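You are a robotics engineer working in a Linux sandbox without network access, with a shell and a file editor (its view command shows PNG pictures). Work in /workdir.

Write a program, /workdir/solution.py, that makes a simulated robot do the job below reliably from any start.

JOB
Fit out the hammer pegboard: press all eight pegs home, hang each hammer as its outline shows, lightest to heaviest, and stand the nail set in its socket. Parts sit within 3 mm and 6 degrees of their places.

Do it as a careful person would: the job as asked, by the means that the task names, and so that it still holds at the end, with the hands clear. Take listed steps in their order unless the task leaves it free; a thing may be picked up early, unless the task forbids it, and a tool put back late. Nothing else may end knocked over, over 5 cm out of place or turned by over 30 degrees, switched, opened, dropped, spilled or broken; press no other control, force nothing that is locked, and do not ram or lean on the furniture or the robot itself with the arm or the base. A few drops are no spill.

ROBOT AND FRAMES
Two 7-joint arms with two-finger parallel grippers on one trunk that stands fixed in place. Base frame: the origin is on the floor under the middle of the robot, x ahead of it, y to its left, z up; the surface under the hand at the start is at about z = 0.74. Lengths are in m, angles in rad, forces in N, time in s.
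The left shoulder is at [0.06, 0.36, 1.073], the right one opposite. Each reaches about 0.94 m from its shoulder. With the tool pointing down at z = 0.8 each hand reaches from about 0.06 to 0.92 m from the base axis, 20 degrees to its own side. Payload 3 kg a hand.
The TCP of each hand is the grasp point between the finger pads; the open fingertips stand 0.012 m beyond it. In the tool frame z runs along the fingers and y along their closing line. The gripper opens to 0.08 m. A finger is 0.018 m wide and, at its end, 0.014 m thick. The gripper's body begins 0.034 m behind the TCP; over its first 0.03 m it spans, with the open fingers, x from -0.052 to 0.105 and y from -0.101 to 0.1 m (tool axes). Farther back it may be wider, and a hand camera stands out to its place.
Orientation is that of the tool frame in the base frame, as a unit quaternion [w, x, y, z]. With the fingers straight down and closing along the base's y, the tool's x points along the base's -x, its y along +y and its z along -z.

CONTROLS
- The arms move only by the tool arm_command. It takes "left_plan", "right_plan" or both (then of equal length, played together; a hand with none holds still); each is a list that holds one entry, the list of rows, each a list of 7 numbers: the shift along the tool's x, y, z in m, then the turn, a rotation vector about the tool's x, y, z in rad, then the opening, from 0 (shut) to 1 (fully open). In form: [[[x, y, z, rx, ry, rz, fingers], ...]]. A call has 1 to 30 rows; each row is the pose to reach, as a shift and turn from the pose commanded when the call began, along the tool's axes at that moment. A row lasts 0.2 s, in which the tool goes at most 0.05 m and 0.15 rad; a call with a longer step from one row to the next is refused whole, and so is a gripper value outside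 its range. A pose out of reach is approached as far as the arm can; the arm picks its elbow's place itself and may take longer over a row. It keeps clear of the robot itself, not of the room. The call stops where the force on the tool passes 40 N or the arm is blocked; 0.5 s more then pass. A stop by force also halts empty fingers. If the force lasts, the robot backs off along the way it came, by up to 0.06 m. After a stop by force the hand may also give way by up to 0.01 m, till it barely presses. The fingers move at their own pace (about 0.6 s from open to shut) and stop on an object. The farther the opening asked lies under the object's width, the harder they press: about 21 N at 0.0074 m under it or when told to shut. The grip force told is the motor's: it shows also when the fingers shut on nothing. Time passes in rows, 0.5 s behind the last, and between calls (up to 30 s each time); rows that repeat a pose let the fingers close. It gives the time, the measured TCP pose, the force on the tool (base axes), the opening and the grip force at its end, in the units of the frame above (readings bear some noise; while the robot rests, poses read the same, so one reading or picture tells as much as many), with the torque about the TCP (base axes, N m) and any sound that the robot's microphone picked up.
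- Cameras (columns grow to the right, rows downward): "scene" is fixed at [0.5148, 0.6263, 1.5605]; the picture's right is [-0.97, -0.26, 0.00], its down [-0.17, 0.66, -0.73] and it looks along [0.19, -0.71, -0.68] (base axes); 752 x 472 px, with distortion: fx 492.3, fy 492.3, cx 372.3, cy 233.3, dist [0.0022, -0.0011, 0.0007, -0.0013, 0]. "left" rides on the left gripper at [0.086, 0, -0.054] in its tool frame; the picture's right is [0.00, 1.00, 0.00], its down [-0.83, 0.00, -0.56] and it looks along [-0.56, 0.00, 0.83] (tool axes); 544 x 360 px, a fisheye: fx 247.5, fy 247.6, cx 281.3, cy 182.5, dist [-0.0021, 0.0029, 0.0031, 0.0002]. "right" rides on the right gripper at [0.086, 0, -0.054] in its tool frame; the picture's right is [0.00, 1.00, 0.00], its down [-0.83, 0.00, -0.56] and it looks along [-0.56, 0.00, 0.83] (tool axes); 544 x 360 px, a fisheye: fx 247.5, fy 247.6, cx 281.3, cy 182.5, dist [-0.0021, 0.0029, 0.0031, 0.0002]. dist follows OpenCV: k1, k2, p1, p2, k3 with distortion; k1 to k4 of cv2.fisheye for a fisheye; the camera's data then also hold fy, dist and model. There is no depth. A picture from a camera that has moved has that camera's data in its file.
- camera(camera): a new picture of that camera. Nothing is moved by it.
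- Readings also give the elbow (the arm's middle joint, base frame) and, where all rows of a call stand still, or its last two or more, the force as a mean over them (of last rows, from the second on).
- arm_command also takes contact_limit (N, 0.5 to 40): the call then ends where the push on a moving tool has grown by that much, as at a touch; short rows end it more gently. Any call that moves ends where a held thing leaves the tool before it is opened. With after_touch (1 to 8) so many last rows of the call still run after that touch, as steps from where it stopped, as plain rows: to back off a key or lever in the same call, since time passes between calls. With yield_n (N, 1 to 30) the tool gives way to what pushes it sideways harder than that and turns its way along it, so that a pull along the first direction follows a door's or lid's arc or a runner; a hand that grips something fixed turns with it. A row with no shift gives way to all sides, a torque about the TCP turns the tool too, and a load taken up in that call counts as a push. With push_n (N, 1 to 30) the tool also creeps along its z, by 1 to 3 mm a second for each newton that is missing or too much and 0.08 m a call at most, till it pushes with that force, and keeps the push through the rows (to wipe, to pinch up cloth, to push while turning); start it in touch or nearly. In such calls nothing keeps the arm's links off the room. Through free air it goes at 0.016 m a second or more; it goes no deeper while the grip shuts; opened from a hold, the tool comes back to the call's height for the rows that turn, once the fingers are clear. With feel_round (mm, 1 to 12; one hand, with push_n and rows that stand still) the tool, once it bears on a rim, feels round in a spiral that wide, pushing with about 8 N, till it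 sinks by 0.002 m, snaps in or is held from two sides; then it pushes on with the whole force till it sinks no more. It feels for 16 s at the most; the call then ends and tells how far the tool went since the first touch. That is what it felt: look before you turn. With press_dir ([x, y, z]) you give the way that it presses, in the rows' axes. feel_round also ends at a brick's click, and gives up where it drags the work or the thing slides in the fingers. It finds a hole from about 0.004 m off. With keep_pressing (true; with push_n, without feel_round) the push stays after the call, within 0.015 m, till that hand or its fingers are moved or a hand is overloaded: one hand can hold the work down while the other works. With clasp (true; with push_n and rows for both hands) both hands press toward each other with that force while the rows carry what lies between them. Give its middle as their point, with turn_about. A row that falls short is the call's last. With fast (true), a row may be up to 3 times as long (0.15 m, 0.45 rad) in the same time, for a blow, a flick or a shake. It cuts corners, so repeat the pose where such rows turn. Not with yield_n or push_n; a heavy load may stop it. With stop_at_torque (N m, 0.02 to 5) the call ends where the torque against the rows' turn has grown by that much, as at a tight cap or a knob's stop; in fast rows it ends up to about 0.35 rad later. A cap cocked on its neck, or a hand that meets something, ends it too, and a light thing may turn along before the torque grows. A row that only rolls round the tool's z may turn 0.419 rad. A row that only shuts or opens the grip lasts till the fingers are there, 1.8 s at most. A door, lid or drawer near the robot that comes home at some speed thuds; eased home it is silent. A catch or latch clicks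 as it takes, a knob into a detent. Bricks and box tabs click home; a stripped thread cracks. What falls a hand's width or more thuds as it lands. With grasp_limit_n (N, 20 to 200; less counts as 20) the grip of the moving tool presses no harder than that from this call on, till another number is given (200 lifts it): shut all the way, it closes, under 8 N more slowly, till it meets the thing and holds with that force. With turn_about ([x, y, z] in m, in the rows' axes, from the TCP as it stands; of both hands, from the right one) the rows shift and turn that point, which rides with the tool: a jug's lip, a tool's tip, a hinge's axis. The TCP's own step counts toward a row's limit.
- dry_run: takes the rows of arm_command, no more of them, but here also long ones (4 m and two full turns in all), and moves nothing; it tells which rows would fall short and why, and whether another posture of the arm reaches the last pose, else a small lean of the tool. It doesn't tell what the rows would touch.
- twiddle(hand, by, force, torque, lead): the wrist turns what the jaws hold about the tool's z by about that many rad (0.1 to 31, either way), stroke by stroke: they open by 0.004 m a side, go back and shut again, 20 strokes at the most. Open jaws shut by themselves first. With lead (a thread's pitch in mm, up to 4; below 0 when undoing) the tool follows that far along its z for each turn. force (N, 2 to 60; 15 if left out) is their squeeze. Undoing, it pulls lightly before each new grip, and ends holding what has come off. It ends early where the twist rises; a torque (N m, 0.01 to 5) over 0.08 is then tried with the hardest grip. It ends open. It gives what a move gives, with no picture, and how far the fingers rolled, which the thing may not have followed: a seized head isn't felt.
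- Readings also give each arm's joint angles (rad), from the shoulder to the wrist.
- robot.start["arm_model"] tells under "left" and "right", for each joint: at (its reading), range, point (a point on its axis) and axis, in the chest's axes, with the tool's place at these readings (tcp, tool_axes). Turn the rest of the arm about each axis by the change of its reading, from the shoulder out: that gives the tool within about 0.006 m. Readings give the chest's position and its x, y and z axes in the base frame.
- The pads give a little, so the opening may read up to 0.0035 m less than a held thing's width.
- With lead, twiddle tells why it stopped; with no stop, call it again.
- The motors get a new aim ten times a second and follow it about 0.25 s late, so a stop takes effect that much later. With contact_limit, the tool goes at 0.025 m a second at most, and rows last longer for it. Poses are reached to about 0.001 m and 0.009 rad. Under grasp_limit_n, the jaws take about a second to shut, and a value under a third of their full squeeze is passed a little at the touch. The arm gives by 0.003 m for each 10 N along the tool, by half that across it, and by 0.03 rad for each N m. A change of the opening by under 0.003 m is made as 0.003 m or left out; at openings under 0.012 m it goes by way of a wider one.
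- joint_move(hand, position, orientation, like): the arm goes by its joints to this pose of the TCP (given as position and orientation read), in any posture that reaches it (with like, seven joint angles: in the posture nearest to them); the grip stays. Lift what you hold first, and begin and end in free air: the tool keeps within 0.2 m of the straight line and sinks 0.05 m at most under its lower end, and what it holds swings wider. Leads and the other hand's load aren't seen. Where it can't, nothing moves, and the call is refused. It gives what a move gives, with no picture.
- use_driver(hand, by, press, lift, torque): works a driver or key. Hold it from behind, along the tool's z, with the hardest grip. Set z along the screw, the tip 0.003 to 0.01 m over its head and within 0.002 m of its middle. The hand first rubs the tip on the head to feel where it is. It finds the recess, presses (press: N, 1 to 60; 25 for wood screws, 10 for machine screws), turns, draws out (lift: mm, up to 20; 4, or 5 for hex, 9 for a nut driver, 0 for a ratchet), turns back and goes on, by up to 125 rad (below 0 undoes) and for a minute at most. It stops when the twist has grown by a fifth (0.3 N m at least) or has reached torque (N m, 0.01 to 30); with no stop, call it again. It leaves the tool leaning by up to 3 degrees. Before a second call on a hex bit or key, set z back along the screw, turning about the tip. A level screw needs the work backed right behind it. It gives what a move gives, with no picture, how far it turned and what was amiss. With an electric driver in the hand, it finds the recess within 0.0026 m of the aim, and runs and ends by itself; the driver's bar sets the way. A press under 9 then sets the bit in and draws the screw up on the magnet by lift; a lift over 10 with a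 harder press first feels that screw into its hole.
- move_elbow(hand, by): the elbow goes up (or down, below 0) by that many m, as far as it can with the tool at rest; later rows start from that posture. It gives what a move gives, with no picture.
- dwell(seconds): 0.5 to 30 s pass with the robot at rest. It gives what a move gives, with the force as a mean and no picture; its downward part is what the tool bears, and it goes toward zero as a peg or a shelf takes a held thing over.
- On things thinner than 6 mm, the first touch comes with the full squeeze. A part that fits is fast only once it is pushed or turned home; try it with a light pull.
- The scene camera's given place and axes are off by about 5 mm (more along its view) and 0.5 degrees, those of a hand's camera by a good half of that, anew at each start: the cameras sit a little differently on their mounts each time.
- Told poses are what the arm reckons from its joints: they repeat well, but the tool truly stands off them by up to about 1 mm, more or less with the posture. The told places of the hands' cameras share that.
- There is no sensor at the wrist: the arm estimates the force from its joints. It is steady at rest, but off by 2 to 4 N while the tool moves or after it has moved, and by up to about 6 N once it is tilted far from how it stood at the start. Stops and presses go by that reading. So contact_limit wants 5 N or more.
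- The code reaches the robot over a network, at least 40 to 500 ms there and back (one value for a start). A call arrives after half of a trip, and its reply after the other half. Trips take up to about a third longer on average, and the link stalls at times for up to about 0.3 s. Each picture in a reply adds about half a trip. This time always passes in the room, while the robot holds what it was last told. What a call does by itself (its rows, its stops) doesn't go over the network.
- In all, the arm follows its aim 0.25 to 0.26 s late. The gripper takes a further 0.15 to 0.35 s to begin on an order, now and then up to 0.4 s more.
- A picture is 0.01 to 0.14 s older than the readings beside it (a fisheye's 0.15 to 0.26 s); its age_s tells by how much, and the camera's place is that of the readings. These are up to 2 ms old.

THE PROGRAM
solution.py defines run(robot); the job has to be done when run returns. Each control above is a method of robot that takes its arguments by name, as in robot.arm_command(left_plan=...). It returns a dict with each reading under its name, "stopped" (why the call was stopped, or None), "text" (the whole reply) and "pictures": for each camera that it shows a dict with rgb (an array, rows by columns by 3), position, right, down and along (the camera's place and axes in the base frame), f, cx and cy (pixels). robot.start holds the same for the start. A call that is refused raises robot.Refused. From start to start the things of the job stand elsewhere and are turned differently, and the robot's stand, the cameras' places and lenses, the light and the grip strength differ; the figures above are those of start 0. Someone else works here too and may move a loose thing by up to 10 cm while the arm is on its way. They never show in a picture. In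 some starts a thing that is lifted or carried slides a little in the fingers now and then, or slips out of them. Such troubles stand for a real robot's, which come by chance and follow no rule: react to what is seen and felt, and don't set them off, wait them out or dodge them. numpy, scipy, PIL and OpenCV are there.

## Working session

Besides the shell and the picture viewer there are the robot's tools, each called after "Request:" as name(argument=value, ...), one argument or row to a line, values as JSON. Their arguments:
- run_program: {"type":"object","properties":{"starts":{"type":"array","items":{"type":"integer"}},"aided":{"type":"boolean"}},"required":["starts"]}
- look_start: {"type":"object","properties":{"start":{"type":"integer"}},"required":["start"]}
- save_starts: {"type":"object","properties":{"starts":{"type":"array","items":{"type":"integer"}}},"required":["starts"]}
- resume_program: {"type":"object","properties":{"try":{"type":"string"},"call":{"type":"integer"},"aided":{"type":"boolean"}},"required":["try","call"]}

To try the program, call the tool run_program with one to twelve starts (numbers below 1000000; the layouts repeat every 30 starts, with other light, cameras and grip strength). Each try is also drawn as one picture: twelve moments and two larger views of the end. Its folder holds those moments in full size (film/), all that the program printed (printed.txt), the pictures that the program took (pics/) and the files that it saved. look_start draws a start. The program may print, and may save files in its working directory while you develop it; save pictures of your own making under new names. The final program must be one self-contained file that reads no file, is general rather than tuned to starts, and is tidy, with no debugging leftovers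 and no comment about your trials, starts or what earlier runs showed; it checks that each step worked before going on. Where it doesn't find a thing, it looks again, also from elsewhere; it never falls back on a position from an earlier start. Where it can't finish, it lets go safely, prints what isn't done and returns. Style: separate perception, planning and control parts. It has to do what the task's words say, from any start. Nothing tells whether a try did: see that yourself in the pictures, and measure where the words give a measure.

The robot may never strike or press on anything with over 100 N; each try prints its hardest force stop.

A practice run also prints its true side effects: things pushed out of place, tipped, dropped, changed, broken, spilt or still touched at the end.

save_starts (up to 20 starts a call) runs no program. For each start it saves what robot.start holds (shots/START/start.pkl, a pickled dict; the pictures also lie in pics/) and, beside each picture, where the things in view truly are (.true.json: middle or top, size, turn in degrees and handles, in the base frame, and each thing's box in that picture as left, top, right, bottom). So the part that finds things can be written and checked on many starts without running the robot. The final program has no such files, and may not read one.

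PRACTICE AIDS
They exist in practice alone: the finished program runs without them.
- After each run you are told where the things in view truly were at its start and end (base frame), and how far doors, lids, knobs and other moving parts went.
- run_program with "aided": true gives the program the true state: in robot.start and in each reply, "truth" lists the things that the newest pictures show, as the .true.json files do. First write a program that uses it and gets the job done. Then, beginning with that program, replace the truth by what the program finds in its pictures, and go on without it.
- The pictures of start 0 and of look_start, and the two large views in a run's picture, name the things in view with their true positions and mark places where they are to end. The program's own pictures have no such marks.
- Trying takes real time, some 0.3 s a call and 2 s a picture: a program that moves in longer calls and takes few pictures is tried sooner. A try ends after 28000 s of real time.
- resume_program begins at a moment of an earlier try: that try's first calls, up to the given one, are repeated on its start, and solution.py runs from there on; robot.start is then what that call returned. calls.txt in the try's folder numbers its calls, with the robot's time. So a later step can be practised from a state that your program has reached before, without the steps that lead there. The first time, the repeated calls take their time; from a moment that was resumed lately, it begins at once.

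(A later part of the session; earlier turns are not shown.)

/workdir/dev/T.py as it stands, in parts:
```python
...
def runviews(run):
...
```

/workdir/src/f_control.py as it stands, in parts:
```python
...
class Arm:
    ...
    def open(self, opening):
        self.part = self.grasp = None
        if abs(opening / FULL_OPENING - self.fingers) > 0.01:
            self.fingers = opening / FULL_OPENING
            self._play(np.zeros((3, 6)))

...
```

View /workdir/view/a.png

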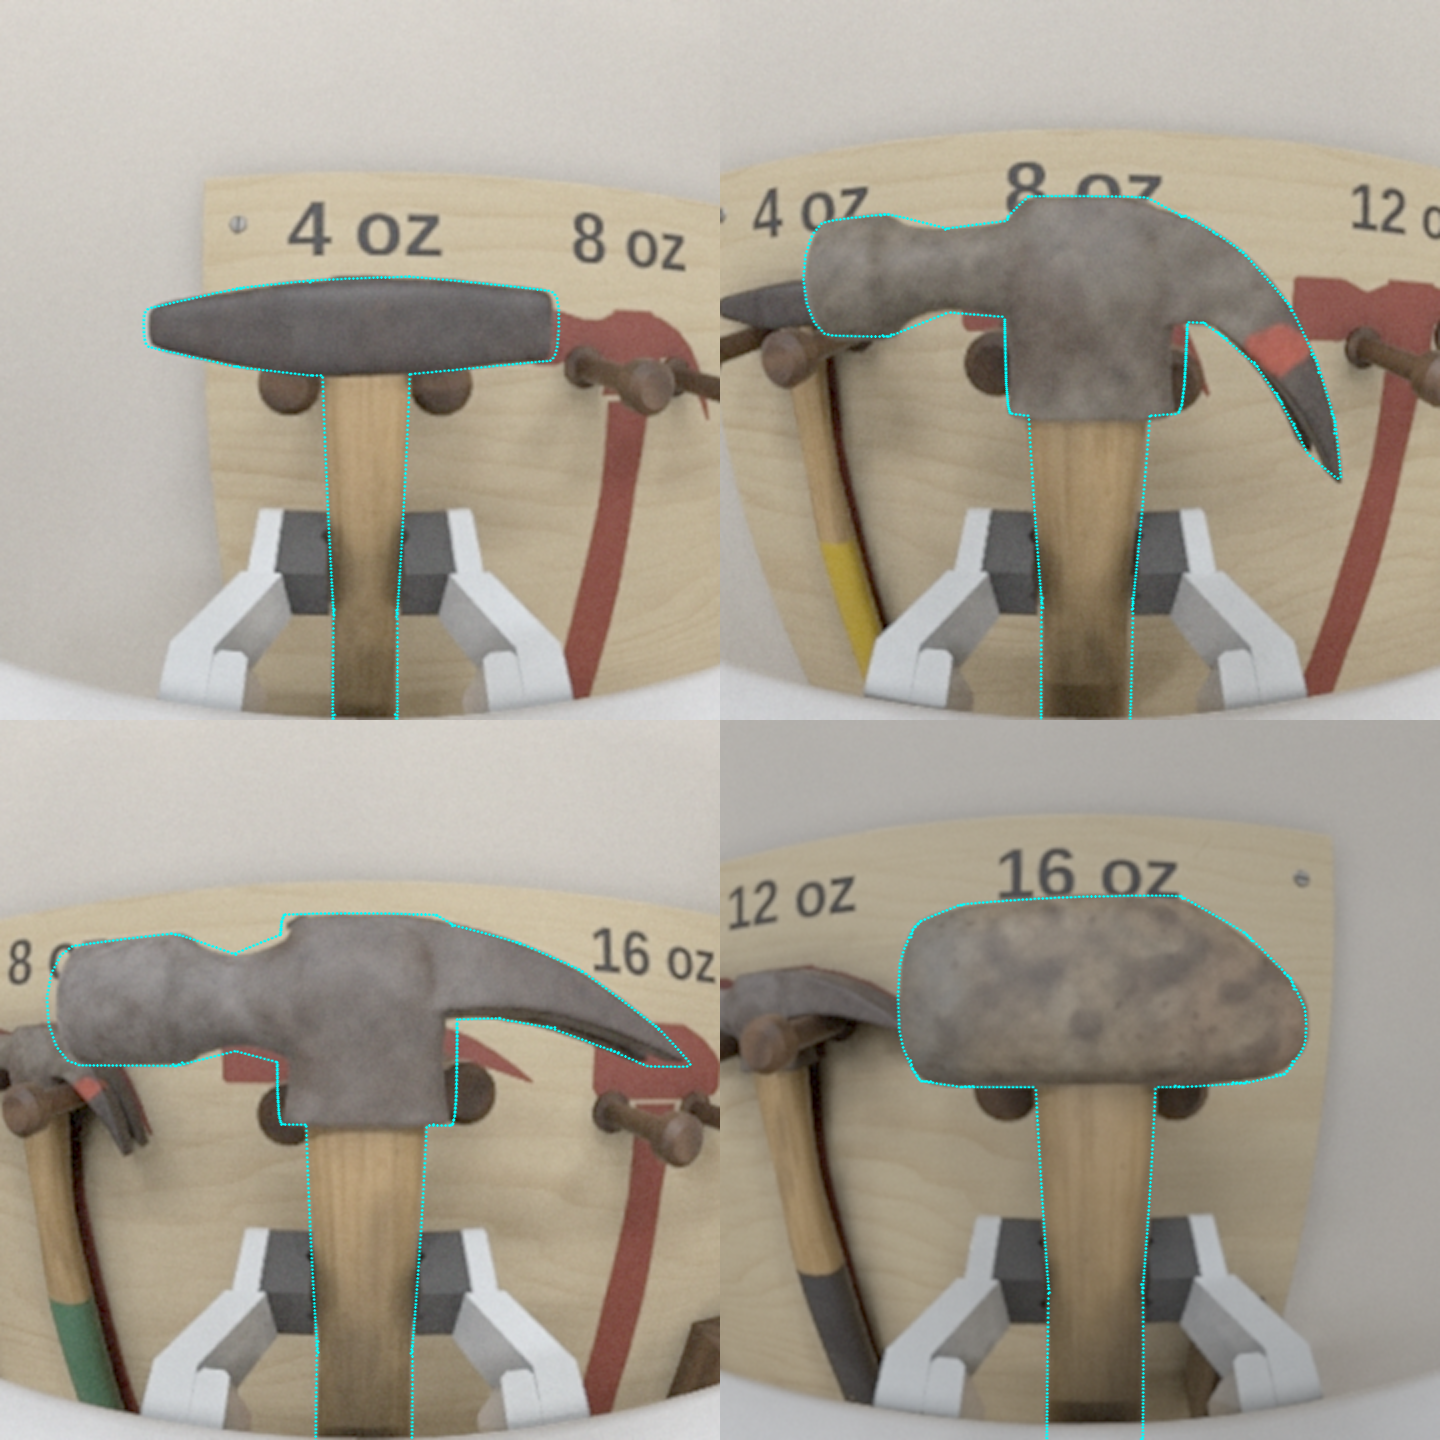

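```bash
cd /workdir && grep -E "fit_placed walnut|fit_held walnut|feel_round" runs/013_start3/printed.txt | cut -c1-200; cat > dev/s3.py <<'E'
exec(open('/workdir/dev/T.py').read())
S,L,V=runviews('013')
for n in (222,253,306,331,361,388):
    print(n,[(round(t['centre'][1]*1000),round(t['centre'][2]*1000),t['tilt'],t['foot_top_z']) for t in V[n].truth if 'peg' in t['name']])
for i in (312,313,369,370): print(L[i-1][0],np.array(list(L[i-1][1].values())[0]).round(4)[0,-1], L[i-1][2]['stopped'])
E
python3 dev/s3.py
```

```text
fit_held walnut s=0.91 v=0.84 moved [ 1.2  0.  -0.4  0.2  1.   0. ] err [ 1.2 -0.3  0.4] truth [ 820.  206. 1004.] yaw -89.0 tilt 90 (0.0s)
  #32 t=65 arm_c l [ 835.9  207.5 1008.6] F[-3.0, -1.9, 0.9] o9.2 {'push_n': 12, 'feel_round': 4} it sank and bears again, or is held from two sides 
fit_placed walnut s=0.97 v=1.00 off [-0.   0.1  0.1  0.3 -0.   0. ] err [ 1.7 -0.2 -0.1] truth [ 848.  206. 1008.] yaw -90.0 tilt 90 (0.0s)
fit_held walnut s=0.86 v=0.85 moved [-0.2 -0.  -0.2  0.2  0.7 -0. ] err [ 1.4 -0.1 -0.3] truth [ 820.  165. 1006.] yaw 90.0 tilt 90 (0.0s)
fit_placed walnut s=1.00 v=1.00 off [ 0.1  0.1  0.   0.2 -0.  -0. ] err [1.  0.2 0.2] truth [ 848.  164. 1008.] yaw 90.0 tilt 90 (0.0s)
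fit_held walnut s=0.84 v=0.86 moved [ 0.5 -0.  -0.7  0.2  1.5  0. ] err [ 1.8 -0.4 -0. ] truth [ 820.   96. 1003.] yaw 90.0 tilt 90 (0.0s)
  #83 t=148 arm_c l [ 836.1   96.2 1006.4] F[-3.1, -1.5, -0.3] o9.2 {'push_n': 12, 'feel_round': 4} it sank and bears again, or is held from two sides 
fit_placed walnut s=0.99 v=1.00 off [ 0.   0.  -0.5  0.2 -0.1 -0. ] err [ 1.5 -0.7  0.5] truth [ 848.   96. 1006.] yaw 90.0 tilt 90 (0.0s)
fit_held walnut s=0.82 v=0.83 moved [ 0.6 -0.1 -0.1  0.   0.7  0. ] err [ 2.  -1.5 -0.2] truth [820.  50. 999.] yaw 90.0 tilt 90 (0.0s)
fit_placed walnut s=1.00 v=1.00 off [ 0.  -0.1  0.1  0.2 -0.   0. ] err [ 1.1 -0.8 -0.4] truth [ 848.   49. 1002.] yaw 90.0 tilt 90 (0.0s)
fit_held walnut s=0.84 v=0.83 moved [ 0.7 -0.   0.   0.1  1.1  0. ] err [ 0.9 -0.4  0.2] truth [821. -43. 999.] yaw 90.0 tilt 90 (0.0s)
fit_placed walnut s=1.00 v=1.00 off [ 0.  -0.2  0.9  0.2  0.2  0. ] err [-0.1  0.9  0.4] truth [ 848.  -44. 1001.] yaw 91.0 tilt 90 (0.0s)
fit_held walnut s=0.86 v=0.82 moved [ 0.8 -0.   0.1  0.   0.3  0. ] err [ 1.8 -1.6  0.6] truth [ 820.  -91. 1005.] yaw -57.0 tilt 90 (0.0s)
fit_placed walnut s=1.00 v=1.00 off [ 0.1 -0.3  0.2  0.2  0.1  0. ] err [-0.2  0.8  0.5] truth [ 848.  -93. 1007.] yaw 55.0 tilt 90 (0.0s)
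fit_held walnut s=0.84 v=0.82 moved [-0.1  0.  -0.3 -0.1  0.5  0. ] err [1.3 0.8 0.7] truth [ 821. -170.  989.] yaw -90.0 tilt 90 (0.0s)
fit_placed walnut s=1.00 v=1.00 off [ 0.1  0.2 -0.2 -0.2 -0.1  0. ] err [0.8 0.4 0.3] truth [ 848. -169.  992.] yaw -90.0 tilt 90 (0.0s)
fit_held walnut s=0.77 v=0.81 moved [ 0.1  0.1  0.3 -0.2  0.4  0. ] err [1.8 1.2 0.4] truth [ 820. -216.  989.] yaw -90.0 tilt 90 (0.0s)
fit_placed walnut s=0.97 v=1.00 off [-0.  0.  0. -0. -0. -0.] err [0.7 0.4 1.2] truth [ 848. -215.  991.] yaw -90.0 tilt 90 (0.0s)
222 [(164, 1008, 90, [0.996, 1.02]), (206, 1008, 90, [0.997, 1.019]), (96, 1006, 90, [0.995, 1.017]), (49, 1002, 90, [0.989, 1.014]), (-44, 1001, 90, [0.988, 1.014]), (-93, 1007, 90, [0.998, 1.016]), (-215, 991, 90, [0.979, 1.004]), (-169, 992, 90, [0.98, 1.003])]
253 [(164, 1008, 90, [0.995, 1.02]), (206, 1008, 90, [0.997, 1.019]), (96, 1006, 90, [0.995, 1.017]), (49, 1002, 90, [0.989, 1.014]), (-44, 1001, 90, [0.988, 1.014]), (-93, 1007, 90, [0.998, 1.016]), (-215, 991, 90, [0.979, 1.004]), (-169, 992, 90, [0.98, 1.003])]
306 [(164, 1008, 90, [0.995, 1.02]), (206, 1008, 90, [0.997, 1.019]), (95, 1005, 91, [0.994, 1.017]), (49, 1001, 91, [0.988, 1.014]), (-44, 1001, 90, [0.988, 1.014]), (-93, 1007, 90, [0.998, 1.016]), (-215, 991, 90, [0.979, 1.004]), (-169, 992, 90, [0.98, 1.003])]
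331 [(164, 1008, 90, [0.995, 1.02]), (206, 1008, 90, [0.997, 1.019]), (95, 1005, 91, [0.994, 1.017]), (49, 1001, 91, [0.988, 1.014]), (-44, 1000, 93, [0.985, 1.014]), (-93, 1006, 92, [0.996, 1.017]), (-215, 991, 90, [0.979, 1.004]), (-169, 992, 90, [0.98, 1.003])]
361 [(164, 1008, 90, [0.995, 1.02]), (206, 1008, 90, [0.997, 1.019]), (95, 1005, 91, [0.994, 1.017]), (49, 1001, 91, [0.988, 1.014]), (-44, 1000, 93, [0.985, 1.014]), (-93, 1006, 92, [0.996, 1.017]), (-215, 991, 91, [0.978, 1.004]), (-169, 991, 91, [0.979, 1.003])]
388 [(164, 1008, 90, [0.995, 1.02]), (206, 1008, 90, [0.997, 1.019]), (95, 1005, 91, [0.994, 1.017]), (49, 1001, 91, [0.988, 1.014]), (-44, 1000, 93, [0.985, 1.014]), (-93, 1006, 92, [0.996, 1.017]), (-215, 991, 91, [0.978, 1.004]), (-169, 991, 91, [0.979, 1.003])]
arm_command [ 0.0012  0.0018  0.0344 -0.0023  0.0105  0.0046  0.54  ] None
arm_command [ 0.     0.     0.035 -0.     0.    -0.     0.54 ] stopped in row 8 (left hand): the force on the tool passed its limit at 40 N (the readings are from after the stop); the commanded pose is now the measured one
arm_command [-0.0008  0.0026  0.0341  0.0006 -0.0058  0.0027  0.4375] None
arm_command [ 0.      0.      0.035  -0.     -0.     -0.      0.4375] stopped in row 7 (right hand): the force on the tool passed its limit at 40 N (the readings are from after the stop); the commanded pose is now the measured one
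```

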